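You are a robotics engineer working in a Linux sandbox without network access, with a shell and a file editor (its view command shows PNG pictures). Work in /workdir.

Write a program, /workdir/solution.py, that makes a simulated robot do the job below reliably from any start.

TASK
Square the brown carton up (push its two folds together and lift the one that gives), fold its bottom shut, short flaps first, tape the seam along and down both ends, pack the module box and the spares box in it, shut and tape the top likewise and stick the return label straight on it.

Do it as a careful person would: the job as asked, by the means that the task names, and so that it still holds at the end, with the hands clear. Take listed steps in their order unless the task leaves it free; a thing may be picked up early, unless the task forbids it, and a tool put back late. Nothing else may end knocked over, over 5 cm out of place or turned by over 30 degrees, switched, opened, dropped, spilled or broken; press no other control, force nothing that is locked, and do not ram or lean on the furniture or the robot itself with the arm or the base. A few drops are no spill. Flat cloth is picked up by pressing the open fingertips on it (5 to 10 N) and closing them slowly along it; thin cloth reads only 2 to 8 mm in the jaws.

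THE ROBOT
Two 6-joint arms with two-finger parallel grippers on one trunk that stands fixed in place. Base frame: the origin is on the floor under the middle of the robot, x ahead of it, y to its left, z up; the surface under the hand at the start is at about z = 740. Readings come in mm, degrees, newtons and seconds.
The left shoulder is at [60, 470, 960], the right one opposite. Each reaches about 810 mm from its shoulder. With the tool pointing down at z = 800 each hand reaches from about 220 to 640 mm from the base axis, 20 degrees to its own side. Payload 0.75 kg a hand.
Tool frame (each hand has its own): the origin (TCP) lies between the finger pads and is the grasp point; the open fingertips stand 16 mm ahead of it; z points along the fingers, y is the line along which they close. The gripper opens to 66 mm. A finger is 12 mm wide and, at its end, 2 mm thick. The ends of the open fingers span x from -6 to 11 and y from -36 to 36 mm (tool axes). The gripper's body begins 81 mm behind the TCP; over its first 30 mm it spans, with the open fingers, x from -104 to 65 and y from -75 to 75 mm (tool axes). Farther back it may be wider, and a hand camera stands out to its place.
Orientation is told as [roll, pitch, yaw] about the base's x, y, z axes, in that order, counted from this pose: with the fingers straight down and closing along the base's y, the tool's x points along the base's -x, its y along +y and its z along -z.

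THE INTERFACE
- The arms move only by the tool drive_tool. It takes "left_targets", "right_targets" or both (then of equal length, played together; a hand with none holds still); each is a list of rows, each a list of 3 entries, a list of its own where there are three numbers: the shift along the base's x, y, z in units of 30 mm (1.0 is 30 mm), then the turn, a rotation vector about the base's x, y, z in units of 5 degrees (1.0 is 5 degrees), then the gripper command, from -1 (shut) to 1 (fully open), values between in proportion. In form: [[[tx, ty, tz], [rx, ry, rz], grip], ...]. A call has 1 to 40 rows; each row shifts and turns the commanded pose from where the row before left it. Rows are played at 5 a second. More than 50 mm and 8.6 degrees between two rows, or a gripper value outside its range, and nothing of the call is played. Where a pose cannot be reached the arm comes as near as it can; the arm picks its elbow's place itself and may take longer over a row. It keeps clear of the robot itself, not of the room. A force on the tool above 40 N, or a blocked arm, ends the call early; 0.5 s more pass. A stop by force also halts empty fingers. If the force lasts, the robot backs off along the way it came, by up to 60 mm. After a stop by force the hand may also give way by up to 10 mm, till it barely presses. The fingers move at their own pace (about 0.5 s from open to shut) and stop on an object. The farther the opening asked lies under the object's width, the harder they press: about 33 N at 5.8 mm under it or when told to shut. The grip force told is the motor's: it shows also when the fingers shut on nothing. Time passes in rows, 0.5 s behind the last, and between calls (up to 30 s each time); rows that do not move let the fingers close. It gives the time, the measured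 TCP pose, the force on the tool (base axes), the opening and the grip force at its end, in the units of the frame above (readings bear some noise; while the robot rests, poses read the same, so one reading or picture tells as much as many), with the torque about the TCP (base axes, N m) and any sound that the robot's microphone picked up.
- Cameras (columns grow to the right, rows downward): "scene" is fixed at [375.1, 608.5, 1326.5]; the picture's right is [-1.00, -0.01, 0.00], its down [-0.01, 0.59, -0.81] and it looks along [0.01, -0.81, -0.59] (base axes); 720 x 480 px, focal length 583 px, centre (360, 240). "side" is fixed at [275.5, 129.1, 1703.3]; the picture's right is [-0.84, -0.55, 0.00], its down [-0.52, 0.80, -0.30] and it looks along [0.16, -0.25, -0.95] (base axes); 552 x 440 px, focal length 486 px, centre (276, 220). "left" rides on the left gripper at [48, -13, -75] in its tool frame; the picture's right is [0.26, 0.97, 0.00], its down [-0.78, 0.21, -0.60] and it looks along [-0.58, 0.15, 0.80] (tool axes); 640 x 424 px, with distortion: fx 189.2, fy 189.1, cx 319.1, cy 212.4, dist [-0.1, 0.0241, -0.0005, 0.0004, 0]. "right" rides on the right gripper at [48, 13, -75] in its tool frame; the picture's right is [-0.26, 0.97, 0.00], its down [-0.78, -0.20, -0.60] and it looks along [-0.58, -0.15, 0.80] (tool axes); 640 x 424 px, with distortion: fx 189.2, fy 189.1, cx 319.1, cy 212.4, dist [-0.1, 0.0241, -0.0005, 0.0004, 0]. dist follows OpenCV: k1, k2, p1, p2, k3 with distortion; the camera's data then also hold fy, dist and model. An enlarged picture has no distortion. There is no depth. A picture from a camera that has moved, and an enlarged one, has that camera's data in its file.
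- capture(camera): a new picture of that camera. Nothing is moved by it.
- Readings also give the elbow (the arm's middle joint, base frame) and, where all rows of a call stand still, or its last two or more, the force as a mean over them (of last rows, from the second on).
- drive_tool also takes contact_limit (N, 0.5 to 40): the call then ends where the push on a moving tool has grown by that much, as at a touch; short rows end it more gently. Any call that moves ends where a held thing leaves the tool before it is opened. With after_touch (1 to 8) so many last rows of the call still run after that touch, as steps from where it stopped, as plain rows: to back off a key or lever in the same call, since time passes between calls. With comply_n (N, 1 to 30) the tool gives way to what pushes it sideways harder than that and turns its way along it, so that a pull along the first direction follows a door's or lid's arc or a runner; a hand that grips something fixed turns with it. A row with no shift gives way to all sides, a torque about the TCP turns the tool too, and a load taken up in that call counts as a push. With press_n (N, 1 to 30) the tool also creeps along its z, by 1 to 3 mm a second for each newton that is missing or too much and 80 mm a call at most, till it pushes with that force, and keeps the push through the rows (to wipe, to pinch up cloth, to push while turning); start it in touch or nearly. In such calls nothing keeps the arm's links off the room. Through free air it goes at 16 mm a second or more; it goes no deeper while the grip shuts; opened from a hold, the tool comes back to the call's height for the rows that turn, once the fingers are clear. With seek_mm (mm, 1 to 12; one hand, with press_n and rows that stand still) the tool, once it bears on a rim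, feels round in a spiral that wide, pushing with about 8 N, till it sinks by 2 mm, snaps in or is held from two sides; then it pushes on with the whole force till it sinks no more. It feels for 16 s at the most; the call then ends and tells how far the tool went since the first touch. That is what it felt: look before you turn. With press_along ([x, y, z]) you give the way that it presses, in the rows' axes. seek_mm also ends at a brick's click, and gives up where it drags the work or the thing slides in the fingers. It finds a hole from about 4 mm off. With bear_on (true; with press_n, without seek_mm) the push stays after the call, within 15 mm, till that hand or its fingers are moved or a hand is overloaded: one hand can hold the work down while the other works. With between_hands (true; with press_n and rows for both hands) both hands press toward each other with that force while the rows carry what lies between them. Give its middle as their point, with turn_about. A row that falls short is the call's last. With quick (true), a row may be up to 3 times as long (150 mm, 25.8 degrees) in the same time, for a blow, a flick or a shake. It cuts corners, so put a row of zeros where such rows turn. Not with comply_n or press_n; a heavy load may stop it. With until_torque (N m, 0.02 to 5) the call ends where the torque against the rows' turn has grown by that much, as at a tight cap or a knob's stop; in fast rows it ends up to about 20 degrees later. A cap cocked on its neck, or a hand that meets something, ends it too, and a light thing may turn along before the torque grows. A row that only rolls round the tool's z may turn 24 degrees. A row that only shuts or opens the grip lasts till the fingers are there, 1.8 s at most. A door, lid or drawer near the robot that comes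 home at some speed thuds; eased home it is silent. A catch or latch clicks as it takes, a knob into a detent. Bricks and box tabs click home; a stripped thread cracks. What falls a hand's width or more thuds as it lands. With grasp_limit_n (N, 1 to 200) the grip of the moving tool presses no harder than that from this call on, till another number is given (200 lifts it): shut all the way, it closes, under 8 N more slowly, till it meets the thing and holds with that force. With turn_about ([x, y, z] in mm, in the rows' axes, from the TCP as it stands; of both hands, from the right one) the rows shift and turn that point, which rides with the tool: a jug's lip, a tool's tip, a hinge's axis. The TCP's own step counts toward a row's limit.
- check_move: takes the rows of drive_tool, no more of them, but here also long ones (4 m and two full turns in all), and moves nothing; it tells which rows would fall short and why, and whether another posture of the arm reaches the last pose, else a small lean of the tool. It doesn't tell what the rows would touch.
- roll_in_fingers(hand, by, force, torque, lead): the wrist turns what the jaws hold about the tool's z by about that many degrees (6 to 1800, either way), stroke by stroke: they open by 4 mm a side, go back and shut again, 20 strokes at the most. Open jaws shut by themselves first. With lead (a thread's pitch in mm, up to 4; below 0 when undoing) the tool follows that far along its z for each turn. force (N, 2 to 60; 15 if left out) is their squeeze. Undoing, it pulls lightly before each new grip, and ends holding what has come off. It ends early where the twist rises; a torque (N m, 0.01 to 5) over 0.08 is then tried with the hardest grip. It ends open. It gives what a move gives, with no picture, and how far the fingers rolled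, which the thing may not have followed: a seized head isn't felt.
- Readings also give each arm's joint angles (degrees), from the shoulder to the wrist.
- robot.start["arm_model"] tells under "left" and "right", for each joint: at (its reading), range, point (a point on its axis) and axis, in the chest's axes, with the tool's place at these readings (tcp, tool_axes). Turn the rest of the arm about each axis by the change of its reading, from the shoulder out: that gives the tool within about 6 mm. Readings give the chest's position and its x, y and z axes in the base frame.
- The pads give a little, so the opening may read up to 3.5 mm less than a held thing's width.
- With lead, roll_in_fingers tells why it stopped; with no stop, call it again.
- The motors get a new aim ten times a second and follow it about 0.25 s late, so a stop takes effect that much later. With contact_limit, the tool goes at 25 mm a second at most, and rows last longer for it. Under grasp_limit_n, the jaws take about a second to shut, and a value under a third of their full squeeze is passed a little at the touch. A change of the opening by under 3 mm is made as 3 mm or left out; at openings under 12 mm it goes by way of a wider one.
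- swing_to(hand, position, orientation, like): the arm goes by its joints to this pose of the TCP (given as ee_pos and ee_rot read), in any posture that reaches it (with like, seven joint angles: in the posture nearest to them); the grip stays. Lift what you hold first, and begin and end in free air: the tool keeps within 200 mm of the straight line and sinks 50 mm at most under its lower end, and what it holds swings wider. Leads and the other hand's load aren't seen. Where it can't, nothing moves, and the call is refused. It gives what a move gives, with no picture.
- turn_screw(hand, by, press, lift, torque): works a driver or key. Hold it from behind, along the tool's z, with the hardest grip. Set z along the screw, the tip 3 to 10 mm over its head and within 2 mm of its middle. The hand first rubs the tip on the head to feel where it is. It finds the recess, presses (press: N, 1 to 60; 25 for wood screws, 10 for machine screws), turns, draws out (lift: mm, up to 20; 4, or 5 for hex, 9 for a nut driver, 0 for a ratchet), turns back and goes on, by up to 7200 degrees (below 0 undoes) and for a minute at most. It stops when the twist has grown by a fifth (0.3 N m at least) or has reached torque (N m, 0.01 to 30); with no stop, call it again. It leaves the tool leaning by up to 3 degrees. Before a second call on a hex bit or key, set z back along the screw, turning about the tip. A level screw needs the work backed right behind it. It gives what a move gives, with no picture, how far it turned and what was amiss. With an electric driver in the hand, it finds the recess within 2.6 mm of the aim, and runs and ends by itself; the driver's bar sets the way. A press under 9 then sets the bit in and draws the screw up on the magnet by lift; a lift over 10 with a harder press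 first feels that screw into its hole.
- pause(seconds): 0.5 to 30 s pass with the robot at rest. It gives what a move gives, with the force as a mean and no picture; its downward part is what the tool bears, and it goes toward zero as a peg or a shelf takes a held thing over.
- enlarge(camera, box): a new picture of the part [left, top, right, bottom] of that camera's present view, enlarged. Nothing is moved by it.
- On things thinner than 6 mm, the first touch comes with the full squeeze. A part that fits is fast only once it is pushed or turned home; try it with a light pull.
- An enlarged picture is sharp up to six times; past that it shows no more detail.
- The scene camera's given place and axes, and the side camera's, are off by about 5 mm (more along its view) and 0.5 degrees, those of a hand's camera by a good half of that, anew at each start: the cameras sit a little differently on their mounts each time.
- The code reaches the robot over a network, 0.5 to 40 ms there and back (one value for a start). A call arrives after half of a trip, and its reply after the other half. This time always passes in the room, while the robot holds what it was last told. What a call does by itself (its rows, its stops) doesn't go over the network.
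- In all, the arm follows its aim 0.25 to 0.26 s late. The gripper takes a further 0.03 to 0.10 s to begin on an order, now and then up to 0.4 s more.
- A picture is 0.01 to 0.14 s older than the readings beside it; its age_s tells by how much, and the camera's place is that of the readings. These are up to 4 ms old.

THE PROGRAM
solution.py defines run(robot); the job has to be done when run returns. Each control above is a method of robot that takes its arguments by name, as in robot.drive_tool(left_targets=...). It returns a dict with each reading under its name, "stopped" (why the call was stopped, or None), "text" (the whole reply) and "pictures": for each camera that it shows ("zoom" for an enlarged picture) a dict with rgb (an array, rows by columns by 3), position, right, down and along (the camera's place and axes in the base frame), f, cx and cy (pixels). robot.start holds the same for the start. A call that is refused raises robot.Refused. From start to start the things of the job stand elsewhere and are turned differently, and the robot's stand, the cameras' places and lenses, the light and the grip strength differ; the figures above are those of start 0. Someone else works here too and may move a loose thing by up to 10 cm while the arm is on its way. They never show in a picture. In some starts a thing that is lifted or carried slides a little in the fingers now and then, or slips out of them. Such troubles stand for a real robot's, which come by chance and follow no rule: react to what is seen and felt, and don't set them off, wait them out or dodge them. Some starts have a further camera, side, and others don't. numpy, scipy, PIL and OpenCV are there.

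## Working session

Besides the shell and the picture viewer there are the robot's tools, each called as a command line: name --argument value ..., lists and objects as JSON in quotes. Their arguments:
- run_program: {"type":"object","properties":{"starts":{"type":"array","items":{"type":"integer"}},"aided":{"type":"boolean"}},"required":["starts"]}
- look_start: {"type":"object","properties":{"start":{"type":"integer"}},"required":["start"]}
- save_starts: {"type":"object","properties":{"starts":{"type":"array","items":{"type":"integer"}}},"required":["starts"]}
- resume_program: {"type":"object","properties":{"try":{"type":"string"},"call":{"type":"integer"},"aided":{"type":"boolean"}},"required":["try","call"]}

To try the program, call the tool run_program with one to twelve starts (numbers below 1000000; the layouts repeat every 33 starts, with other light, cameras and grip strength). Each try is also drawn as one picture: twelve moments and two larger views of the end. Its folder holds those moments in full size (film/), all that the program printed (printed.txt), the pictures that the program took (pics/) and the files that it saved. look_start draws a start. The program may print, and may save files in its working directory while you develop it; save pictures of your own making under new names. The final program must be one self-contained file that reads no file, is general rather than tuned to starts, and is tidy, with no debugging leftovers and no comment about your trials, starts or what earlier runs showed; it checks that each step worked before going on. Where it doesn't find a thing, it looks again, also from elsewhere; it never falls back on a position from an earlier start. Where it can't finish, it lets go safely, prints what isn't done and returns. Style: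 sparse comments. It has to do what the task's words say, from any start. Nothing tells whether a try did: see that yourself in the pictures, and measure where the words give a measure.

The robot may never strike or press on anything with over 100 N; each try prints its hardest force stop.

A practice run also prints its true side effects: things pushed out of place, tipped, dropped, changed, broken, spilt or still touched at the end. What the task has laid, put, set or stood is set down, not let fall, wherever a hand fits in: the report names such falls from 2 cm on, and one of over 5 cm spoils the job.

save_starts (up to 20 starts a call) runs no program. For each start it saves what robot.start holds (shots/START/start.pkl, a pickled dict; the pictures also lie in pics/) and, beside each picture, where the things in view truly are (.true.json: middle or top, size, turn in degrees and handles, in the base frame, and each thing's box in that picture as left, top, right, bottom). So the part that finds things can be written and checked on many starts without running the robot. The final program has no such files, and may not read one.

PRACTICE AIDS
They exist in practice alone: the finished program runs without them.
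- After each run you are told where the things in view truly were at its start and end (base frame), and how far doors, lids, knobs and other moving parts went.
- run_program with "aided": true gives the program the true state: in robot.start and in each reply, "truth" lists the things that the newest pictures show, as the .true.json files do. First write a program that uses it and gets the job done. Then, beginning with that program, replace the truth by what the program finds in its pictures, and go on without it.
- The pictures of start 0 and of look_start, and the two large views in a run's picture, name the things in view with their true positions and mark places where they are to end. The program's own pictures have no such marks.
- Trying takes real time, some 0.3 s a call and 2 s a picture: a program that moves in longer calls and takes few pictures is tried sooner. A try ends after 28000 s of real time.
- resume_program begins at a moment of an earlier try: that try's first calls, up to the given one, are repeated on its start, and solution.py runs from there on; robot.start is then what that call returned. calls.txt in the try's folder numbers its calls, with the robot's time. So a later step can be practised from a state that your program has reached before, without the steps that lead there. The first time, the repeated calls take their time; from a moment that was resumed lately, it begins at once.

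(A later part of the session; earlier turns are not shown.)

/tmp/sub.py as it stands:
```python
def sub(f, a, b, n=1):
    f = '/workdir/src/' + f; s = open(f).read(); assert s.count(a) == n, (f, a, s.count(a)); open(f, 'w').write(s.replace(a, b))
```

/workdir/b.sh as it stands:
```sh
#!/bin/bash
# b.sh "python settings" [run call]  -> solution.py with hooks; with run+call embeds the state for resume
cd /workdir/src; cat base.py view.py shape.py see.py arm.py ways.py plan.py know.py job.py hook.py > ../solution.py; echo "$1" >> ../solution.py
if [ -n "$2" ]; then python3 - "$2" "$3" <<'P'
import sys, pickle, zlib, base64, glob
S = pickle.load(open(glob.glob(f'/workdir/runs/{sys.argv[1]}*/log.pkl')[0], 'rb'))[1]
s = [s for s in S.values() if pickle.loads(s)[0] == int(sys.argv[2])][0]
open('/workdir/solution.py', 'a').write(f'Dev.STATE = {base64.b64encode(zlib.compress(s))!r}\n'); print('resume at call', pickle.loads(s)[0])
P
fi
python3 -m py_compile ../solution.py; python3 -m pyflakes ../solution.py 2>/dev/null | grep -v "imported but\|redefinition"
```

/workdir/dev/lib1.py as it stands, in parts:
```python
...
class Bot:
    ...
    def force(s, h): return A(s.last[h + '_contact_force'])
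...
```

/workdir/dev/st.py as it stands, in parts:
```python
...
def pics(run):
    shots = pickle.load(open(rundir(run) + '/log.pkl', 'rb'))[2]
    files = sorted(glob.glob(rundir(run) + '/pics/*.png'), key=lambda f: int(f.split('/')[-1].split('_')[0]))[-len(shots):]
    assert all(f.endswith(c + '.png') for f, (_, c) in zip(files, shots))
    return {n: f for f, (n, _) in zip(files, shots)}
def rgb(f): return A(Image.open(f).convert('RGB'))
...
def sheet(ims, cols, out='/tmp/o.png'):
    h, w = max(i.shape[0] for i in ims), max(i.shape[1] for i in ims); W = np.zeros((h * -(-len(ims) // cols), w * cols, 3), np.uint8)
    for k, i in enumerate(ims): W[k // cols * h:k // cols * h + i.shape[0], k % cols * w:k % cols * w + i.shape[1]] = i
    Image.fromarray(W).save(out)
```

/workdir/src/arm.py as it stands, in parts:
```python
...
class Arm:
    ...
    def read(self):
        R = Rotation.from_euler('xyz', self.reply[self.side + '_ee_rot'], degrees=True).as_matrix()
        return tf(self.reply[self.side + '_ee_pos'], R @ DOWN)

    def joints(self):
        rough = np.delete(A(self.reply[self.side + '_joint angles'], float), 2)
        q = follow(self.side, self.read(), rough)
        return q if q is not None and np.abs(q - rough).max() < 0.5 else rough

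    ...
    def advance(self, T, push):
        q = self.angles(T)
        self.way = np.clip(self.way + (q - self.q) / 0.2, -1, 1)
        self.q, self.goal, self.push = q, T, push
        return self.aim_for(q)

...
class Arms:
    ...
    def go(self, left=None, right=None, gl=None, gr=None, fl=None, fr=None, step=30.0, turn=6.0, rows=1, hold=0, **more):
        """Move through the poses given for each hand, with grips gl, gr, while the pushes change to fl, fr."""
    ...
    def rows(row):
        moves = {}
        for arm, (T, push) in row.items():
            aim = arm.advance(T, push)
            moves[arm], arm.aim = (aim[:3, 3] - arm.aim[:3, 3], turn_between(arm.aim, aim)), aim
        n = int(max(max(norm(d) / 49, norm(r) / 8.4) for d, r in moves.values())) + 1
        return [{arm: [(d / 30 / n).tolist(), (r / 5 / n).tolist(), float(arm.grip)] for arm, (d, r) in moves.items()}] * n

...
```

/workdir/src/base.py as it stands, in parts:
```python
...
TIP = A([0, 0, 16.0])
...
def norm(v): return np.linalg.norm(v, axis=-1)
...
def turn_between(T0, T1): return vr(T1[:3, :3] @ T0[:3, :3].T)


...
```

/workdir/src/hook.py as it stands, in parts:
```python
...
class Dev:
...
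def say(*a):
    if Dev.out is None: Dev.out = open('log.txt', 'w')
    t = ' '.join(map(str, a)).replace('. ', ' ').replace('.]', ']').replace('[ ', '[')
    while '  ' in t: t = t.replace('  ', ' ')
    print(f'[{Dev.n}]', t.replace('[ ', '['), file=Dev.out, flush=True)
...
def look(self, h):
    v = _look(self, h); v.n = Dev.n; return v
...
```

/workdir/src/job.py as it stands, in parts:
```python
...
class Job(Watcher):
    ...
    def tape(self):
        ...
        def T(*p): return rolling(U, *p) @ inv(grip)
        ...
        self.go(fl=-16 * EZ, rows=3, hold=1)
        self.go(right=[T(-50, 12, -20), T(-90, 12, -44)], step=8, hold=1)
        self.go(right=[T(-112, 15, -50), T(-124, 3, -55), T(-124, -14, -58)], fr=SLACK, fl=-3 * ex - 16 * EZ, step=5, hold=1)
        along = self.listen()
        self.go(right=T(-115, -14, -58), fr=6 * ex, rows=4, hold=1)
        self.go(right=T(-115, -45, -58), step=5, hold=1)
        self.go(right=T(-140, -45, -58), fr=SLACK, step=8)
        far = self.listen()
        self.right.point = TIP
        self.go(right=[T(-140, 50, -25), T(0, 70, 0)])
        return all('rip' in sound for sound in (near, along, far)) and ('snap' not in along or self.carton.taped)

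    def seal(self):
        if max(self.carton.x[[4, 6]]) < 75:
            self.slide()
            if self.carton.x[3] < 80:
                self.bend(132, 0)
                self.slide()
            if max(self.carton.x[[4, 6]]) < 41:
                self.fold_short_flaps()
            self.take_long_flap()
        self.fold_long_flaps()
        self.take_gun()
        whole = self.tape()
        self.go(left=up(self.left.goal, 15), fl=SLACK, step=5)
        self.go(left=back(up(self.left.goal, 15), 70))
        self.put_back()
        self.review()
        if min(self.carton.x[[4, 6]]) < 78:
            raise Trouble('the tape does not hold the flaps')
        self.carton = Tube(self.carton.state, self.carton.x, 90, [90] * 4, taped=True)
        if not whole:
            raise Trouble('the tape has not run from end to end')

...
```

```bash
cd /workdir; cat > /tmp/a.py <<'E'
exec(open('/workdir/dev/st.py').read())
P = pics('122_start25'); print([(n, f.split('/')[-1]) for n, f in P.items() if 215 < n < 262])
P2 = pics('122_start48'); print([(n, f.split('/')[-1]) for n, f in P2.items() if 595 < n < 615])
sheet([rgb(P[n]) for n in (245, 246, 247)] + [rgb(P2[n]) for n in (605, 606, 607)], 3)
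E
python3 /tmp/a.py; W=170 ./L 122_start48 590 612
```

```text
[(218, '245_right.png'), (221, '249_right.png'), (222, '250_left.png'), (223, '251_scene.png'), (245, '274_left.png'), (246, '275_right.png'), (247, '276_scene.png'), (259, '289_left.png'), (260, '290_right.png'), (261, '291_scene.png')]
[(605, '633_left.png'), (606, '634_right.png'), (607, '635_scene.png')]
[590] tape:1749 r [537 -316 955] e[-4 5 -3] 2d F[4 -4 -12] w22.4 heard: rip
[591] tape:1750 l [338 -104 847] e[4 2 3] 1d F[2 -6 19] o | r [534 -312 990] e[0 0 -5] 1d F[5 0 -9] w22.0
[592] tape:1752 r [502 -274 1001] e[2 2 -2] 1d F[15 1 -3] w21.7
[593] tape:1753 r [502 -277 999] e[1 -1 -4] 1d F[7 1 0] w21.7 heard: rip
[594] tape:1754 r [435 -203 1011] e[-3 4 -4] 2d F[11 3 3] w21.7 heard: rip, rip
[595] tape:1755 l [332 -103 872] e[-1 3 -3] F[0 -2 -6] w66.1 heard: rip
[596] tape:1756 l [367 -59 875] e[2 1 1] F[-8 9 2] w33.1
[597] tape:1757 l [367 -60 848] e[1 0 5] F[1 0 8] w33.4
[598] tape:1758 l [367 -60 847] e[1 0 4] 1d F[1 0 24] w32.7
[599] tape:1759 r [250 3 995] e[-4 7 -4] 2d F[0 -11 0] w22.0 heard: rip, rip, rip, rip
[600] tape:1760 l [367 -60 847] e[1 0 4] 2d F[2 -1 25] w32.7 | r [212 48 948] e[3 3 3] 1d F[2 -15 -3] w21.7
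[601] tape:1762 r [218 39 948] e[2 1 2] 2d F[-5 22 -6] w22.0 heard: rip
[602] tape:1763 r [221 37 922] e[5 -2 7] 2d F[-4 5 1] w22.4 heard: rip
[603] tape:1764 r [201 59 916] e[2 1 2] F[2 -18 -4] w22.4
[604] tape:1767 r [212 42 907] e[-190 209 -175] 54d F[0 -10 -4] w22.4 stopped: stopped in row 3 (right hand): the force on the tool passed its limit at 40 N 
[604] TROUBLE stopped in row 3 (right hand): the force on the tool passed its limit at 40 N 
[607] MARK let_go
[608] let_go:1953 l [366 -58 892] e[-2 1 -5] 1d F[2 -2 -7] w33.1
[609] let_go:1953 r [168 51 934] e[-2 3 1] F[2 -18 -4] w22.4
[610] put_ba:1464 l [400 330 990] e[0 0 0] F[10 -4 1] w33.1
[611] put_ba:1464 r [422 -356 872] e[55 28 61] 12d F[5 4 -13] w22.4 heard: snap
[612] put_ba:1464 r [359 -386 810] e[-8 -2 -1] 1d F[3 0 4] w22.4
```

View /tmp/o.png

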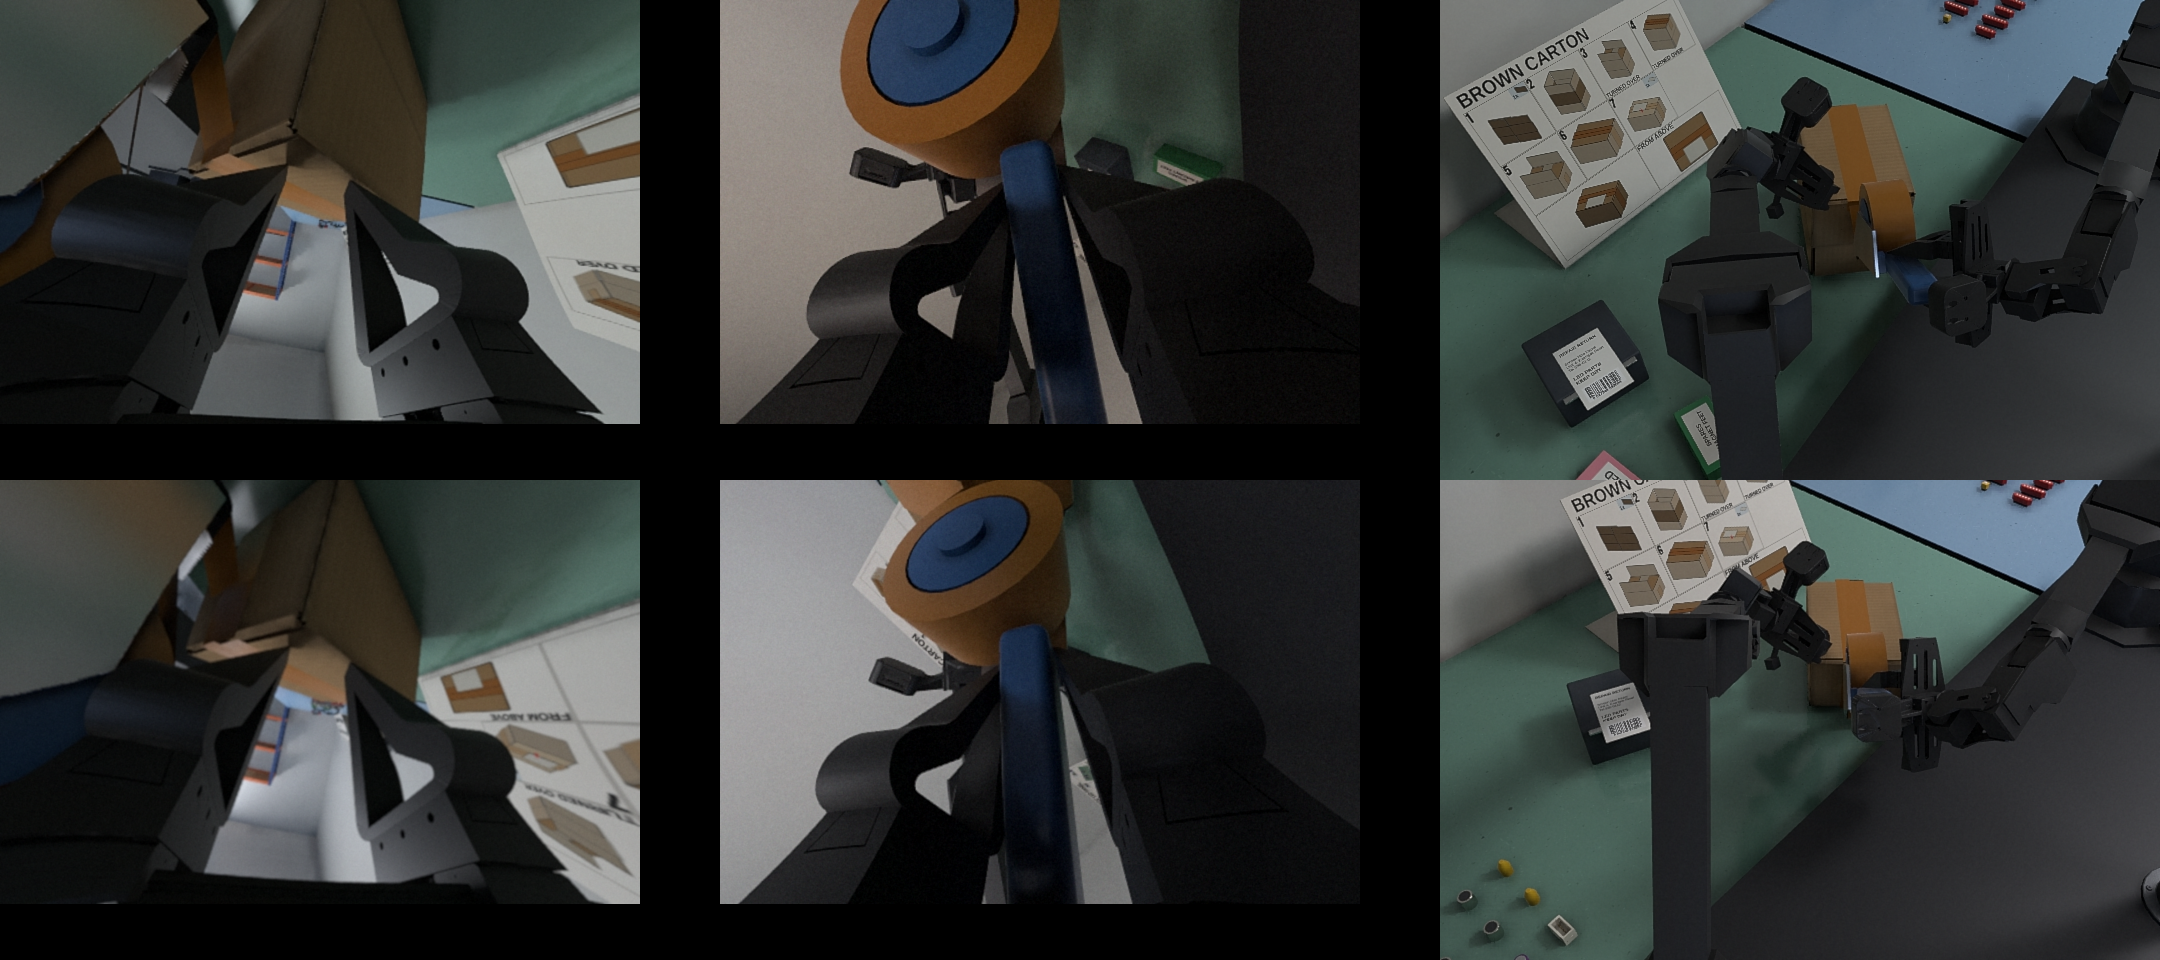

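```bash
cd /workdir; for r in 122_start47 122_start53 122_start22 122_start48 122_start50 122_start25; do echo == $r; grep -n "tape:176[0-7]" runs/$r/log.txt | sed -e 's/^[0-9]*://; s/l \[.*| r/r/; s/(the readings.*//' | cut -c1-130 | head -24; done
```

```text
== 122_start47
[242] tape:1760 r [234 27 1017] e[2 1 3] 0d F[1 -0 -1] w21.7
[243] tape:1762 r [239 18 1017] e[1 -1 2] 2d F[-6 20 -3] w21.8 heard: rip
[244] tape:1763 r [241 17 990] e[2 -2 7] 1d F[-6 3 1] w21.8 heard: rip
[245] tape:1764 r [222 39 988] e[1 1 4] 1d F[2 -13 -4] w21.8
[246] tape:1767 r [430 -186 1149] e[2 -1 -3] 1d F[-8 -6 -10] w21.8 heard: snap
[550] tape:1760 r [246 21 949] e[6 3 2] 0d F[1 -13 -2] w21.8
[551] tape:1762 r [252 12 946] e[6 1 -1] 2d F[-4 18 -8] w21.9 heard: rip
[552] tape:1763 r [252 10 922] e[6 -2 6] 1d F[-5 4 2] w21.9 heard: rip
[553] tape:1764 r [233 32 919] e[5 3 3] 0d F[1 -14 -2] w21.9
[554] tape:1767 r [444 -190 1083] e[5 -0 -2] 1d F[-9 -5 -10] w21.9 heard: snap
== 122_start53
[250] tape:1760 r [208 37 1022] e[1 6 7] 1d F[2 -9 -4] w21.7
[251] tape:1762 r [213 27 1021] e[-0 3 5] 1d F[-5 22 -5] w22.0 heard: rip
[252] tape:1763 r [213 27 996] e[-0 3 11] 1d F[-4 6 2] w22.0 heard: rip
[253] tape:1764 r [197 50 993] e[-0 6 9] 2d F[2 -16 -4] w22.0 heard: rip
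[254] tape:1767 r [397 -188 1162] e[4 1 9] 2d F[6 6 1] w22.0 heard: snap
[564] tape:1760 r [216 35 948] e[0 7 1] 1d F[1 -13 -3] w21.7
[565] tape:1762 r [224 26 947] e[3 4 0] 1d F[-4 19 -7] w21.7 heard: rip
[566] tape:1763 r [224 24 920] e[3 2 4] 1d F[-4 3 1] w22.0 heard: rip
[567] tape:1764 r [204 47 917] e[-1 6 2] 1d F[3 -14 -2] w22.0
[568] tape:1767 r [409 -187 1086] e[6 2 3] 1d F[2 2 -10] w22.0 heard: snap
== 122_start22
[271] tape:1760 r [208 30 1016] e[-1 3 1] 1d F[1 -8 -2] w21.8
[272] tape:1762 r [214 23 1015] e[-1 3 0] 1d F[-6 20 -5] w21.8 heard: rip
[273] tape:1763 r [214 21 989] e[-1 1 5] 1d F[-6 5 1] w21.8 heard: rip
[274] tape:1764 r [195 43 985] e[-3 4 1] 1d F[2 -12 -4] w21.8
[275] tape:1767 r [404 -186 1153] e[4 2 1] 1d F[2 1 -11] w21.8 heard: snap
[574] tape:1760 r [219 30 946] e[1 2 0] 0d F[1 -8 -2] w21.8
[575] tape:1762 r [222 21 945] e[-1 -1 -0] 1d F[-7 19 -6] w21.8 heard: rip
[576] tape:1763 r [223 20 918] e[0 -1 4] 1d F[-5 4 2] w21.8 heard: rip
[577] tape:1764 r [207 41 914] e[0 1 0] 0d F[1 -14 -2] w21.8
[578] tape:1767 r [414 -183 1079] e[4 0 -3] 0d F[-1 0 -10] w21.8 heard: snap
== 122_start48
[292] tape:1760 r [195 45 1018] e[3 1 2] 1d F[2 -1 -1] w22.0
[293] tape:1762 r [200 38 1018] e[2 0 2] 2d F[-7 21 -4] w22.0 heard: rip
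[294] tape:1763 r [201 36 992] e[3 -1 7] 2d F[-4 2 1] w22.4 heard: rip, rip
[295] tape:1764 r [182 56 988] e[2 1 3] 0d F[3 -16 -4] w22.4
[296] tape:1767 r [406 -157 1151] e[5 -1 -3] 1d F[-6 -6 -11] w22.0 heard: snap
[600] tape:1760 r [212 48 948] e[3 3 3] 1d F[2 -15 -3] w21.7
[601] tape:1762 r [218 39 948] e[2 1 2] 2d F[-5 22 -6] w22.0 heard: rip
[602] tape:1763 r [221 37 922] e[5 -2 7] 2d F[-4 5 1] w22.4 heard: rip
[603] tape:1764 r [201 59 916] e[2 1 2] 0d F[2 -18 -4] w22.4
[604] tape:1767 r [212 42 907] e[-190 209 -175] 54d F[-0 -10 -4] w22.4 stopped: stopped in row 3 (right hand): the force on the to
[604] TROUBLE stopped in row 3 (right hand): the force on the tool passed its limit at 40 N 
[684] tape:1760 r [219 50 947] e[6 1 0] 3d F[-0 -16 -1] w21.7 heard: rip, rip
[685] tape:1762 r [218 45 950] e[-0 3 4] 3d F[-6 22 -2] w22.0
[686] tape:1763 r [210 51 936] e[-9 9 20] 5d F[-10 16 14] w21.7
[687] tape:1764 r [211 60 913] e[9 -1 -3] 4d F[1 -18 -2] w22.0
[688] tape:1767 r [219 46 890] e[-184 213 -194] 58d F[1 -12 -3] w22.0 stopped: stopped in row 3 (right hand): the force on the too
[688] TROUBLE stopped in row 3 (right hand): the force on the tool passed its limit at 40 N 
[770] tape:1760 r [219 42 953] e[10 -2 7] 6d F[-1 -8 4] w22.0 heard: rip
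[771] tape:1762 r [248 21 945] e[32 -17 -1] 9d F[-1 9 -4] w22.0 heard: rip
[772] tape:1763 r [250 22 928] e[34 -16 13] 11d F[0 3 9] w23.6 heard: rip
[773] tape:1764 r [216 50 923] e[18 -6 8] 9d F[3 -15 5] w25.8
[774] tape:1767 r [412 -167 1070] e[5 -3 -14] 3d F[1 1 -11] w22.0
== 122_start50
[272] tape:1760 r [212 86 1016] e[1 4 2] 1d F[1 -1 -1] w21.8
[273] tape:1762 r [221 79 1014] e[3 3 -0] 1d F[-6 26 -4] w22.0 heard: rip
[274] tape:1763 r [222 77 990] e[4 0 7] 2d F[-5 5 2] w22.0 heard: rip
[275] tape:1764 r [197 95 986] e[-2 2 3] 0d F[3 -19 -4] w22.0
[276] tape:1767 r [441 -96 1156] e[7 3 4] 0d F[-10 -9 -13] w22.0 heard: snap
[363] tape:1760 r [215 100 1020] e[2 1 3] 0d F[-1 1 -0] w21.8
[364] tape:1762 r [226 91 1016] e[6 -2 -1] 1d F[-6 32 -2] w22.0 heard: rip
[365] tape:1763 r [226 90 993] e[6 -3 7] 2d F[-5 6 2] w22.2 heard: rip
[366] tape:1764 r [202 113 989] e[0 4 3] 1d F[3 -25 -6] w22.2
[367] tape:1767 r [205 107 960] e[-227 200 -197] 57d F[2 -20 -6] w22.2 stopped: stopped in row 3 (right hand): the force on the to
[367] TROUBLE stopped in row 3 (right hand): the force on the tool passed its limit at 40 N 
[448] tape:1760 r [220 94 1018] e[5 -3 3] 2d F[-0 2 -0] w21.8
[449] tape:1762 r [229 87 1014] e[8 -5 -2] 3d F[-6 30 -3] w22.5 heard: rip
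[450] tape:1763 r [229 87 990] e[8 -4 6] 3d F[-5 0 2] w22.5 heard: rip
[451] tape:1764 r [205 105 986] e[3 -2 1] 1d F[3 -23 -6] w22.5
[452] tape:1767 r [215 99 965] e[-217 192 -188] 55d F[1 -17 -5] w22.5 stopped: stopped in row 3 (right hand): the force on the too
[452] TROUBLE stopped in row 3 (right hand): the force on the tool passed its limit at 40 N 
[533] tape:1760 r [225 100 1018] e[10 -1 4] 3d F[1 1 0] w21.8
[534] tape:1762 r [229 95 1015] e[8 1 0] 3d F[-6 28 -4] w22.0 heard: rip
[535] tape:1763 r [230 93 990] e[8 -2 7] 4d F[-6 5 2] w22.2 heard: rip, rip
[536] tape:1764 r [209 113 986] e[6 2 3] 3d F[2 -21 -5] w22.2
[537] tape:1767 r [217 105 962] e[-214 195 -191] 56d F[1 -13 -5] w22.2 stopped: stopped in row 3 (right hand): the force on the to
[537] TROUBLE stopped in row 3 (right hand): the force on the tool passed its limit at 40 N 
[617] tape:1760 r [223 104 1016] e[9 2 2] 4d F[1 -11 -3] w21.8
== 122_start25
[240] tape:1760 r [200 77 1023] e[-1 3 7] 1d F[2 -11 -4] w21.7
[241] tape:1762 r [208 69 1020] e[-0 2 5] 1d F[-7 24 -2] w21.7 heard: rip
[242] tape:1763 r [198 73 1008] e[-10 6 24] 6d F[-6 6 10] w21.7
[243] tape:1764 r [188 88 990] e[-3 3 6] 1d F[2 -18 -5] w21.7
[244] tape:1767 r [192 80 972] e[-202 222 -181] 55d F[1 -13 -4] w21.7 stopped: stopped in row 3 (right hand): the force on the too
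[244] TROUBLE stopped in row 3 (right hand): the force on the tool passed its limit at 40 N 
[323] tape:1760 r [209 79 1014] e[2 1 -0] 1d F[2 -17 -5] w21.7
[324] tape:1762 r [213 71 1012] e[-1 -0 -3] 2d F[-6 16 -6] w21.8 heard: rip
[325] tape:1763 r [214 69 987] e[0 -2 4] 1d F[-4 5 3] w21.8 heard: rip, rip
[326] tape:1764 r [198 91 984] e[1 1 0] 1d F[2 -18 -4] w21.8
[327] tape:1767 r [207 81 968] e[-192 217 -184] 55d F[0 -14 -4] w21.8 stopped: stopped in row 3 (right hand): the force on the too
[327] TROUBLE stopped in row 3 (right hand): the force on the tool passed its limit at 40 N 
[404] tape:1760 r [211 83 1019] e[3 0 4] 1d F[0 -13 -4] w21.7
[405] tape:1762 r [214 76 1016] e[1 0 1] 2d F[-7 26 -4] w21.8 heard: rip
[406] tape:1763 r [215 75 993] e[2 -1 8] 2d F[-5 2 1] w21.8 heard: rip, rip
[407] tape:1764 r [200 96 988] e[3 2 3] 1d F[2 -19 -3] w21.8
[408] tape:1767 r [208 87 967] e[-190 222 -186] 55d F[2 -13 -4] w21.8 stopped: stopped in row 3 (right hand): the force on the too
[408] TROUBLE stopped in row 3 (right hand): the force on the tool passed its limit at 40 N 
[488] tape:1760 r [216 83 1024] e[7 1 10] 3d F[2 -18 -5] w21.7
[489] tape:1762 r [218 78 1023] e[2 2 9] 4d F[-6 26 -3] w21.8 heard: rip
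[490] tape:1763 r [211 81 1012] e[-4 5 28] 5d F[-8 10 11] w21.7
[491] tape:1764 r [205 96 995] e[7 1 11] 3d F[1 -20 -4] w21.7
[492] tape:1767 r [210 88 969] e[-188 221 -182] 55d F[1 -14 -5] w21.7 stopped: stopped in row 3 (right hand): the force on the too
[492] TROUBLE stopped in row 3 (right hand): the force on the tool passed its limit at 40 N 
```

```bash
cd /workdir; for r in 122_start25 122_start50 122_start48; do grep "MARK tape" runs/$r/log.txt | tr '\n' ' '; echo; done; W=170 ./L 122_start50 248 280; cat > /tmp/a.py <<'E'
exec(open('/workdir/dev/st.py').read())
P = pics('122_start25')
a = rgb(P[223]); b = rgb(P[222]); print(a.shape)
sheet([cv2.resize(a, None, fx=1.5, fy=1.5), cv2.resize(b, None, fx=1.5, fy=1.5)], 2)
E
python3 /tmp/a.py
```

```text
[217] MARK tape [302] MARK tape [384] MARK tape [465] MARK tape [550] MARK tape [635] MARK tape 
[251] MARK tape [340] MARK tape [425] MARK tape [510] MARK tape [594] MARK tape [679] MARK tape 
[271] MARK tape [578] MARK tape [662] MARK tape [747] MARK tape 
[248] SEE tape gun [430 -307 8] m0.78 s125 err [2 1 0] z769 t0
[249] grasp:1435 r [400 -329 754] e[0 -1 0] F[-4 -3 6] w49.5
[250] grasp:1438 r [401 -328 754] e[1 0 0] 1d F[-5 -2 4] w21.8
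[251] lift:1447 r [403 -326 814] e[2 2 3] 1d F[7 5 -14] w21.8
[251] MARK tape
[252] HELD tape gun m0.88 [0.7 -1.2 1.6] [1 -1 0.2] err centre [3 2 -1] handle [4 2 0]
[253] tape:1739 r [472 -459 903] e[-134 -221 -151] 96d F[-9 -4 -3] w21.8
[254] tape:1739 r [605 -241 1049] e[-1 -2 -5] 1d F[22 4 -2] w21.8
[257] HELD tape gun m0.90 [0 0.3 -1 ] [0.2 -5.6 0 ] err centre [4 2 0] handle [5 3 -1]
[258] tape:1744 r [608 -246 998] e[-1 -4 3] 1d F[-21 -2 -8] w21.8
[259] tape:1745 r [609 -242 995] e[0 0 1] F[-20 -2 -6] w21.8
[260] tape:1746 r [598 -234 987] e[3 -3 -7] 1d F[26 3 -4] w21.8
[261] tape:1748 l [366 -46 913] e[8 7 0] 1d F[0 -2 21] o | r [594 -231 989] e[-2 0 -6] 2d F[1 -4 -9] w22.0 heard: rip
[262] tape:1749 r [592 -227 1020] e[-3 4 -8] 2d F[7 -2 -11] w22.8
[263] tape:1750 l [366 -45 913] e[8 7 0] 1d F[0 5 17] o | r [588 -223 1057] e[2 1 -7] 1d F[12 2 -5] w22.5
[264] tape:1752 r [551 -189 1070] e[3 4 -2] 1d F[20 6 2] w22.0
[265] tape:1753 r [552 -194 1068] e[4 -1 -4] 1d F[18 5 8] w21.8
[266] tape:1754 r [475 -127 1081] e[-1 7 -5] 2d F[14 6 6] w21.8 heard: snap
[267] tape:1755 l [357 -52 939] e[-2 1 -4] F[-1 0 -7] o
[268] tape:1756 l [383 0 943] e[3 2 0] 1d F[-9 8 0] w33.0
[269] tape:1757 l [384 -3 915] e[3 -1 4] 1d F[2 -1 6] w33.0
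[270] tape:1758 l [384 -2 914] e[4 0 3] 1d F[6 -4 24] w33.0
[271] tape:1759 r [256 50 1065] e[-7 10 -3] 2d F[1 -14 -1] w22.0 heard: rip, rip, rip
[272] tape:1760 l [384 1 914] e[3 3 2] 1d F[11 -8 24] w33.8 | r [212 86 1016] e[1 4 2] 1d F[1 -1 -1] w21.8
[273] tape:1762 r [221 79 1014] e[3 3 0] 1d F[-6 26 -4] w22.0 heard: rip
[274] tape:1763 r [222 77 990] e[4 0 7] 2d F[-5 5 2] w22.0 heard: rip
[275] tape:1764 r [197 95 986] e[-2 2 3] F[3 -19 -4] w22.0
[276] tape:1767 r [441 -96 1156] e[7 3 4] F[-10 -9 -13] w22.0 heard: snap
[277] seal:1782 l [381 0 923] e[1 2 -4] F[0 -1 -6] w33.0
[278] seal:1783 l [379 50 991] e[0 2 0] 1d F[11 -9 -1] w33.0
[279] put_ba:1464 l [399 332 992] e[-1 2 2] F[9 -4 0] w33.0 | r [448 -318 966] e[46 10 155] 27d F[7 6 -12] w22.0
[280] put_ba:1464 l [399 332 992] e[-1 2 2] F[8 -3 0] w33.0 | r [401 -328 813] e[-1 0 2] 1d F[0 0 1] w22.0
(480, 720, 3)
```

View /tmp/o.png

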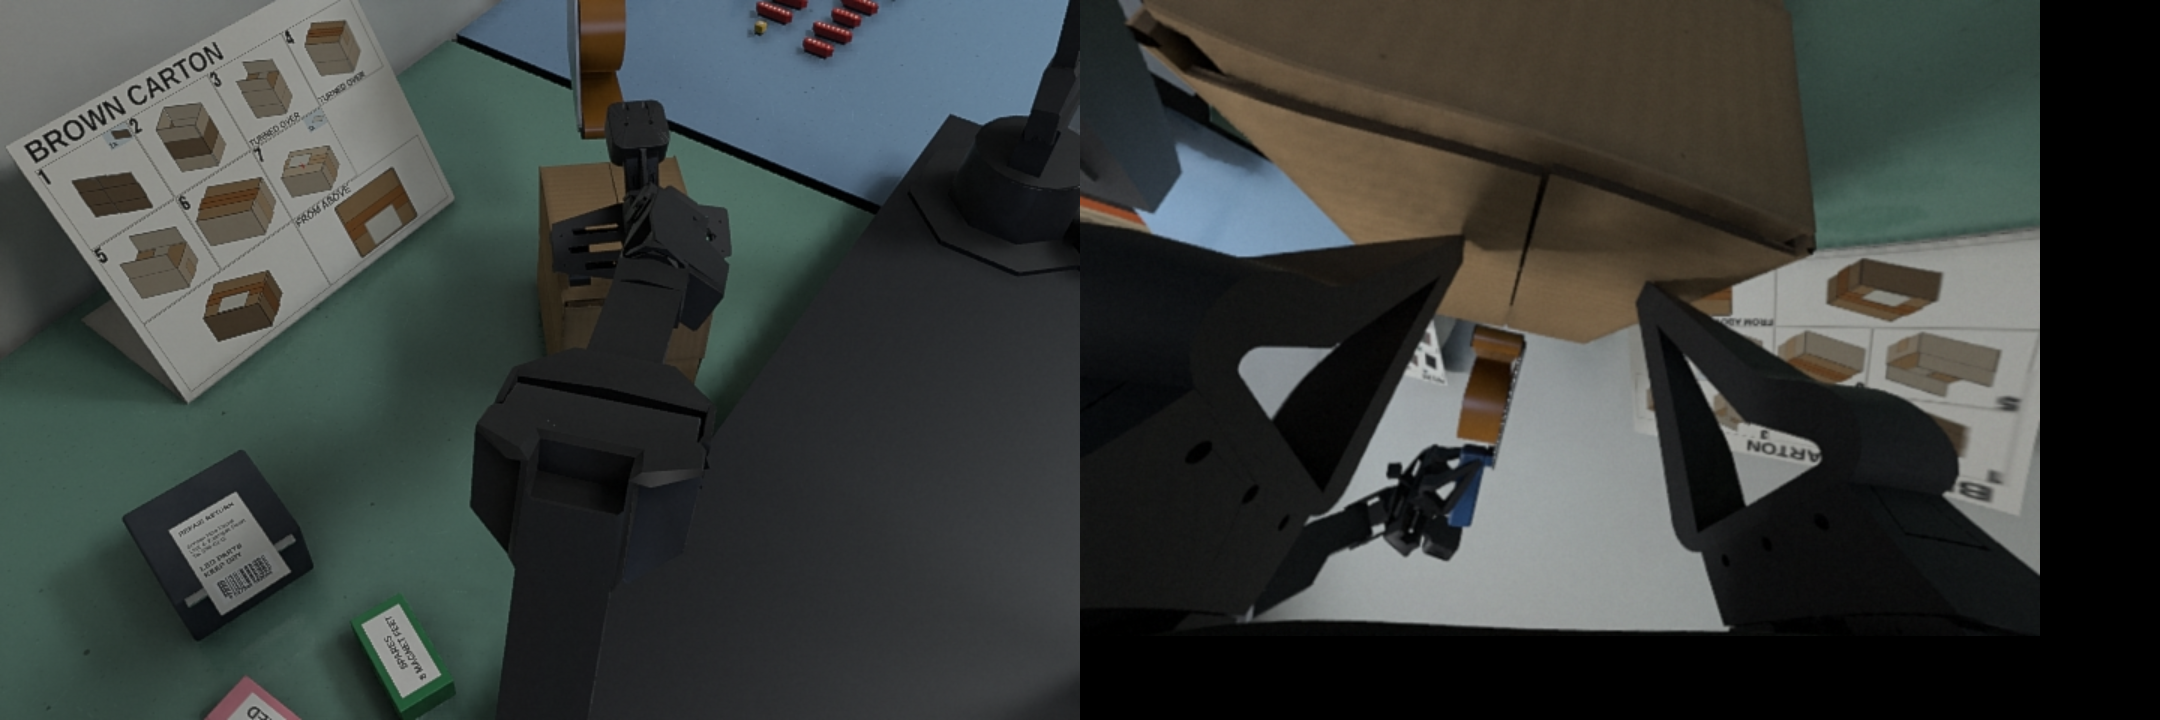

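```bash
cd /workdir/src; PYTHONPATH=/tmp python3 - <<'E'
from sub import sub
sub('job.py', """        self.right.point = TIP
        self.go(right=[T(-140, 50, -25), T(0, 70, 0)])
        return all(""", """        self.cut(T)
        return all(""")
sub('job.py', """    def seal(self):
""", """    def cut(self, T):
        self.right.point = TIP
        self.go(right=[T(-140, 50, -25), T(0, 70, 0)])

    def seal(self):
""")
E
cd ..; cat > /tmp/x.py <<'E'
Dev.tries = 1; Dev.last = 3; Dev.instead = only_tape
def cut(self, T):
    self.right.point = TIP
    for s in np.linspace(0, 1, 17)[1:]:
        self.go(right=T(-140, -45 + 95 * s, -58 + 33 * s), hold=1)
        say('   s', round(s, 2), self.right.joints().round(), Dev.reply['right_moment'])
        if s < 0.6 and int(s * 16) % 2: self.look('left')
    self.go(right=T(0, 70, 0))
Job.cut = cut
E
./b.sh "$(cat /tmp/x.py)" 122_start25 217
```

```text
resume at call 217
```

resume_program --try "runs/122_start25" --call 217 --aided true

```text
start 25: the program ran to its end; ended at 494 s after 52 calls; force stops 0; side effects: rc gun is still touched; picture: runs/123_start25/film.png
truly, at the start (base frame, mm): brown carton middle [320.0, 15.0, 742.0], turned -103.0 degrees; module box middle [320.0, 196.0, 755.0], turned -2.0 degrees; brown carton inside top [279.0, 25.0, 813.0], turned -103.0 degrees; spares box middle [300.0, 300.0, 756.0], turned -22.0 degrees; return label middle [462.0, 329.0, 815.0], turned -106.0 degrees; brown carton left wall middle [327.0, 45.0, 748.0], turned to 2.0 degrees (shut 90.0, open 0.0); brown carton left bottom flap middle [249.0, 62.0, 748.0], turned to 0.0 degrees (shut 90.0, open 0.0); brown carton front bottom flap middle [239.0, 34.0, 742.0], turned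 to 0.0 degrees (shut 90.0, open 0.0); brown carton back wall middle [290.0, -121.0, 751.0], turned to 178.0 degrees (shut 90.0, open 0.0); brown carton left top flap middle [405.0, 28.0, 748.0], turned to 0.0 degrees (shut 90.0, open 0.0); brown carton back bottom flap middle [208.0, -103.0, 751.0], turned to 0.0 degrees (shut 90.0, open 0.0); brown carton front top flap middle [402.0, -3.0, 742.0], turned to 0.0 degrees (shut 90.0, open 0.0); brown carton back top flap middle [372.0, -139.0, 751.0], turned to 0.0 degrees (shut 90.0, open 0.0); power socket middle [325.0, 510.0, 749.0], turned 3.0 degrees; guide pin middle [390.0, 510.0, 753.0], turned -87.0 degrees; label feeder middle [494.0, 320.0, 777.0], turned -106.0 degrees
truly, at the end (base frame, mm): brown carton middle [282.0, -162.0, 859.0], turned -43.0 degrees; module box middle [312.0, 417.0, 755.0], turned 0.0 degrees; brown carton inside top [331.0, -109.0, 901.0], turned -43.0 degrees; spares box middle [300.0, 300.0, 756.0], turned -22.0 degrees; return label middle [462.0, 329.0, 815.0], turned -106.0 degrees; blue tape gun middle [275.0, -249.0, 1018.0], turned -139.0 degrees; brown carton left bottom flap middle [282.0, -63.0, 903.0], turned to 89.9 degrees (shut 90.0, open 0.0); brown carton back bottom flap middle [354.0, -81.0, 907.0], turned to 90.3 degrees (shut 90.0, open 0.0); brown carton left wall middle [255.0, -39.0, 859.0], turned to 90.8 degrees (shut 90.0, open 0.0); brown carton front bottom flap middle [306.0, -135.0, 907.0], turned to 90.2 degrees (shut 90.0, open 0.0); brown carton back wall middle [378.0, -55.0, 859.0], turned to 89.2 degrees (shut 90.0, open 0.0); brown carton left top flap middle [255.0, -39.0, 779.0], turned to -0.0 degrees (shut 90.0, open 0.0); brown carton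 back top flap middle [378.0, -54.0, 775.0], turned to -1.1 degrees (shut 90.0, open 0.0); brown carton front top flap middle [282.0, -161.0, 775.0], turned to 1.4 degrees (shut 90.0, open 0.0)
truly, parts that move: brown carton left wall turns from 90 (shut) to 0 (open) degrees: 2 at the start, 2 to 135 on the way, 90.8 at the end; brown carton left bottom flap turns from 90 (shut) to 0 (open) degrees: 0 at the start, 0 to 102.4 on the way, 89.9 at the end; brown carton front bottom flap turns from 90 (shut) to 0 (open) degrees: 0 at the start, 0 to 90.4 on the way, 90.2 at the end; brown carton back wall turns from 90 (shut) to 0 (open) degrees: 178 at the start, 45 to 178 on the way, 89.2 at the end; brown carton left top flap turns from 90 (shut) to 0 (open) degrees: 0 at the start, 0 to 0 on the way, -0 at the end; brown carton back bottom flap turns from 90 (shut) to 0 (open) degrees: 0 at the start, -0.5 to 90.4 on the way, 90.3 at the end; brown carton front top flap turns from 90 (shut) to 0 (open) degrees: 0 at the start, 0 to 8 on the way, 1.4 at the end; brown carton back top flap turns from 90 (shut) to 0 (open) degrees: 0 at the start, -3.8 to 1.7 on the way, -1.1 at the end
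```

```bash
cd /workdir; W=170 ./L 123 238 280
```

```text
[238] tape:1758 l [358 -36 915] e[2 1 3] 1d F[-2 0 20] w33.3
[239] tape:1759 r [232 33 1064] e[-15 10 -6] 3d F[0 -10 -4] w21.7 heard: rip, rip, rip, rip
[240] tape:1760 l [359 -34 915] e[3 2 3] 1d F[4 -3 24] w33.3 | r [199 77 1020] e[-3 3 5] 1d F[3 -15 -4] w21.7
[241] tape:1762 r [208 68 1018] e[0 2 2] 1d F[-6 25 -4] w21.8 heard: rip
[242] tape:1763 r [208 67 989] e[0 1 5] 1d F[-5 8 0] w21.8 heard: rip, rip
[243] tape:1764 r [188 89 989] e[-4 4 4] 2d F[3 -18 -5] w21.8
[244] cut:2147 r [192 87 992] e[-3 5 -3] 2d F[-2 23 -5] w21.8
[244]  s 0.06 [97 45 56 -70 91 37] [0.14, 0.05, 0.18]
[246] cut:2147 r [195 83 1001] e[-3 5 -4] 2d F[-3 24 -6] w21.8
[246]  s 0.12 [97 43 57 -68 90 37] [0.12, 0.06, 0.17]
[247] cut:2147 r [199 80 1012] e[-2 5 -4] 2d F[-2 15 -7] w21.8
[247]  s 0.19 [96 40 58 -67 89 38] [0.29, 0.0, 0.1]
[249] cut:2147 r [202 76 1022] e[-2 5 -4] 2d F[-3 20 -6] w21.8
[249]  s 0.25 [96 38 59 -66 88 38] [0.1, 0.03, 0.18]
[250] cut:2147 r [206 72 1032] e[-1 4 -3] 2d F[-2 18 -4] w21.8
[250]  s 0.31 [95 36 61 -65 87 38] [0.17, 0.03, 0.17]
[252] cut:2147 r [210 69 1041] e[-1 5 -4] 2d F[-2 20 -4] w21.8
[252]  s 0.38 [94 34 62 -64 86 39] [0.06, 0.03, 0.19]
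[253] cut:2147 r [213 65 1052] e[-2 5 -3] 2d F[-2 20 -2] w21.8
[253]  s 0.44 [94 32 62 -63 85 39] [0.06, 0.03, 0.16]
[255] cut:2147 r [216 61 1061] e[-2 6 -3] 1d F[-2 19 -2] w21.8
[255]  s 0.5 [93 30 63 -61 85 39] [0.1, 0.0, 0.23]
[256] cut:2147 r [220 57 1070] e[-2 5 -3] 1d F[-2 20 -2] w21.8
[256]  s 0.56 [92 28 63 -60 84 39] [0.09, 0.05, 0.23]
[258] cut:2147 r [223 53 1080] e[-3 6 -2] 1d F[-1 20 -2] w21.8
[258]  s 0.62 [92 26 64 -59 83 39] [0.05, 0.03, 0.24]
[259] cut:2147 r [228 49 1088] e[-2 6 -2] 1d F[-1 20 -2] w21.8
[259]  s 0.69 [91 25 64 -57 82 38] [0.06, 0.04, 0.23]
[260] cut:2147 r [232 44 1097] e[-2 5 -2] 2d F[0 20 0] w21.8
[260]  s 0.75 [90 23 65 -56 81 38] [0.01, 0.01, 0.19]
[261] cut:2147 r [236 41 1105] e[-2 7 -2] 1d F[0 18 -2] w21.8
[261]  s 0.81 [89 21 65 -54 80 38] [0.02, 0.0, 0.24]
[262] cut:2147 r [240 36 1113] e[-2 6 -2] 1d F[0 18 1] w21.8
[262]  s 0.88 [88 20 66 -53 80 38] [0.02, 0.03, 0.2]
[263] cut:2147 r [245 30 1121] e[-1 5 -2] 1d F[0 16 -1] w21.8
[263]  s 0.94 [87 18 66 -51 79 37] [0.01, 0.01, 0.2]
[264] cut:2147 r [248 26 1130] e[-1 5 -1] 1d F[1 19 2] w21.8 heard: snap
[264]  s 1.0 [86 16 67 -49 78 37] [0.01, 0.02, 0.24]
[265] cut:2150 r [398 -140 1153] e[3 2 0] 1d F[7 9 -1] w21.8
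[266] only_t:2142 l [297 -4 1011] e[-8 10 -35] 6d F[1 -1 -7] w33.0 | r [281 -220 1047] e[1 0 1] F[6 6 -1] w21.8
[269] SEE carton inverted [333 -106 -43 90 90 90 90 90] m0.67 s81 err [3 2 0 -1 0 0 0 0] z859 up-1.000
```

```bash
cd /workdir; cat > /tmp/f.py <<'E'
import re, glob, sys, numpy as np, collections
D = collections.defaultdict(list)
for f in sorted(glob.glob('/workdir/runs/12[0-2]_*/log.txt')) + sorted(glob.glob('/workdir/runs/11[5-9]_*/log.txt')):
    for l in open(f):
        m = re.match(r'\[(\d+)\] (\w+):(\d+)', l)
        if not m: continue
        for h, p, F in re.findall(r'([lr]) \[([^\]]*)\] e\[[^\]]*\] \d+d F\[([^\]]*)\]', l):
            F = np.array(F.split(), float)
            D[m[2], h].append((np.linalg.norm(F), f.split('/')[3], m[1], p, F))
for k, v in sorted(D.items(), key=lambda kv: -max(x[0] for x in kv[1])):
    v.sort(key=lambda x: -x[0])
    if v[0][0] > 22: print(k, len(v), ' | '.join(f'{x[0]:.0f} {x[1]}@{x[2]} [{x[3]}] {x[4].astype(int)}' for x in v[:3]))
E
python3 /tmp/f.py; grep -h "TROUBLE stopped" runs/1[01]*/log.txt runs/12*/log.txt | sed 's/(the readings are from//' | awk '{print $NF, $(NF-1), $(NF-2), $(NF-3)}' | sed 's/:[0-9]*//g' | sort | uniq -c
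```

```text
('fold_s', 'r') 220 40 117_start14@294 [438 -200 927] [ 3 -4 40] | 22 122_start50@184 [468 -151 954] [17 14  3] | 18 122_start47@154 [446 -208 957] [17  7  2]
('fold_l', 'l') 487 39 122_start48@551 [342 -82 847] [-9 16 34] | 33 115_start21@581 [393 -111 845] [-8 12 30] | 33 122_start47@502 [377 -111 845] [-3  7 32]
('grasp', 'r') 367 34 115_start18@516 [450 -365 763] [-19  -9  27] | 22 115_start15@57 [243 179 954] [ -7 -20  -4] | 21 122_start22@452 [308 24 781] [ 9 18 -4]
('tape', 'r') 529 33 122_start50@364 [226 91 1016] [-6 32 -2] | 31 122_start50@703 [227 97 1012] [-7 30 -2] | 31 122_start50@449 [229 87 1014] [-6 30 -3]
('lift_f', 'r') 80 32 122_start25@107 [353 16 842] [-10 -16  26] | 31 122_start47@113 [379 -104 844] [-10 -14  26] | 31 122_start48@148 [292 4 843] [ -6 -16  26]
('fold_l', 'r') 350 30 115_start18@677 [369 -212 839] [-6 -6 29] | 29 122_start25@352 [349 -147 908] [ 5  2 29] | 28 122_start25@360 [349 -148 908] [ 3  2 28]
('tape', 'l') 203 30 115_start21@626 [414 -90 845] [ 14 -16  21] | 29 122_start25@323 [360 -31 914] [10 -8 26] | 29 122_start48@682 [366 -62 847] [ 5 -4 28]
('set_do', 'r') 160 28 122_start50@631 [421 -317 762] [-10  -6  26] | 22 122_start48@614 [366 -382 758] [-7 -2 21] | 21 115_start18@213 [445 -369 757] [-9 -2 19]
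('let_go', 'l') 45 27 115_start18@309 [520 71 831] [ 22 -16  -3] | 20 115_start14@158 [296 -111 1052] [-5 18 -8] | 20 115_start14@201 [292 -118 1051] [-5 18 -8]
('drag', 'r') 135 26 122_start22@98 [343 -244 755] [-11  -9  22] | 25 122_start22@99 [345 -244 755] [-9 -9 21] | 22 122_start50@60 [362 208 900] [-10 -20   0]
('let_go', 'r') 46 26 122_start50@711 [171 111 983] [  4 -25  -6] | 25 122_start50@372 [159 107 982] [  5 -24  -5] | 23 122_start50@457 [169 99 991] [  5 -22  -6]
('touch_', 'r') 155 26 115_start18@66 [297 -334 740] [-6 -8 24] | 24 122_start53@102 [293 -340 740] [-8 -6 22] | 24 115_start21@93 [289 -315 739] [-9 -7 21]
('park', 'r') 27 24 122_start47@51 [354 189 930] [-10 -22  -3] | 17 122_start48@79 [243 178 923] [ 5 16 -2] | 17 115_start15@79 [242 177 922] [ 5 16 -1]
('fold_s', 'l') 201 24 115_start20@189 [266 -116 1025] [  5 -23   4] | 24 120_start14@214 [319 -144 967] [-10  21  -4] | 22 120_start14@217 [301 -122 1004] [  7 -21   3]
('probe', 'l') 27 24 119_start14@144 [305 -115 1026] [  7 -22   5] | 22 119_start14@150 [321 -138 968] [-9 20 -4] | 22 118_start14@164 [362 -138 959] [-9 20 -2]
('stand', 'r') 119 22 122_start47@137 [467 -127 997] [-16 -14  -7] | 22 122_start50@138 [425 -93 997] [-14 -15  -7] | 20 115_start21@194 [473 -139 999] [-15 -12  -7]
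      1 check go drag make_room
      3 check go fold_short_flaps g
      4 check go lift_fold square_up
      1 check go move carry
      1 check go move fold_long_flap
      2 check go move grasp
      5 check go push_folds square_up
     14 check go tape g
      3 check go travel enter
```

```bash
cd /workdir/src; PYTHONPATH=/tmp python3 - <<'E'
from sub import sub
sub('arm.py', """        moves = {}
        for arm, (T, push) in row.items():
            aim = arm.advance(T, push)
            moves[arm], arm.aim = (aim[:3, 3] - arm.aim[:3, 3], turn_between(arm.aim, aim)), aim
        n = int(max(max(norm(d) / 49, norm(r) / 8.4) for d, r in moves.values())) + 1
""", """        \"\"\"A stretched arm goes slowly, as the drag in its joints reads as a great force.\"\"\"
        moves, n = {}, 1
        for arm, (T, push) in row.items():
            q, aim = arm.q, arm.advance(T, push)
            d, r = aim[:3, 3] - arm.aim[:3, 3], turn_between(arm.aim, aim)
            haste = np.abs(arm.q - q)[:3].max() / np.interp(q[2], [50, 85], [1.5, 6])
            moves[arm], arm.aim, n = (d, r), aim, max(n, int(max(norm(d) / 49, norm(r) / 8.4, haste)) + 1)
""")
sub('job.py', """        self.cut(T)
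        return all(""", """        self.right.point = TIP
        self.go(right=[T(-140, 50, -25), T(0, 70, 0)], step=20)
        return all(""")
sub('job.py', """    def cut(self, T):
        self.right.point = TIP
        self.go(right=[T(-140, 50, -25), T(0, 70, 0)])

""", "")
E
cd ..; cat > /tmp/x.py <<'E'
Dev.tries = 1; Dev.last = 3; Dev.instead = only_tape
_go = Arms.go
def go(self, *a, **k):
    _go(self, *a, **k)
    if traceback.extract_stack()[-2].name == 'tape' and self.right.goal[0, 3] > 420:
        self.look('left'); say('     q', self.right.joints().round(), Dev.reply['right_moment'], {k: Dev.now['blue tape gun'][k] for k in ('centre', 'yaw', 'tilt')} if 'blue tape gun' in Dev.now else '')
Arms.go = go
E
./b.sh "$(cat /tmp/x.py)" 122_start50 251
```

```text
resume at call 251
```

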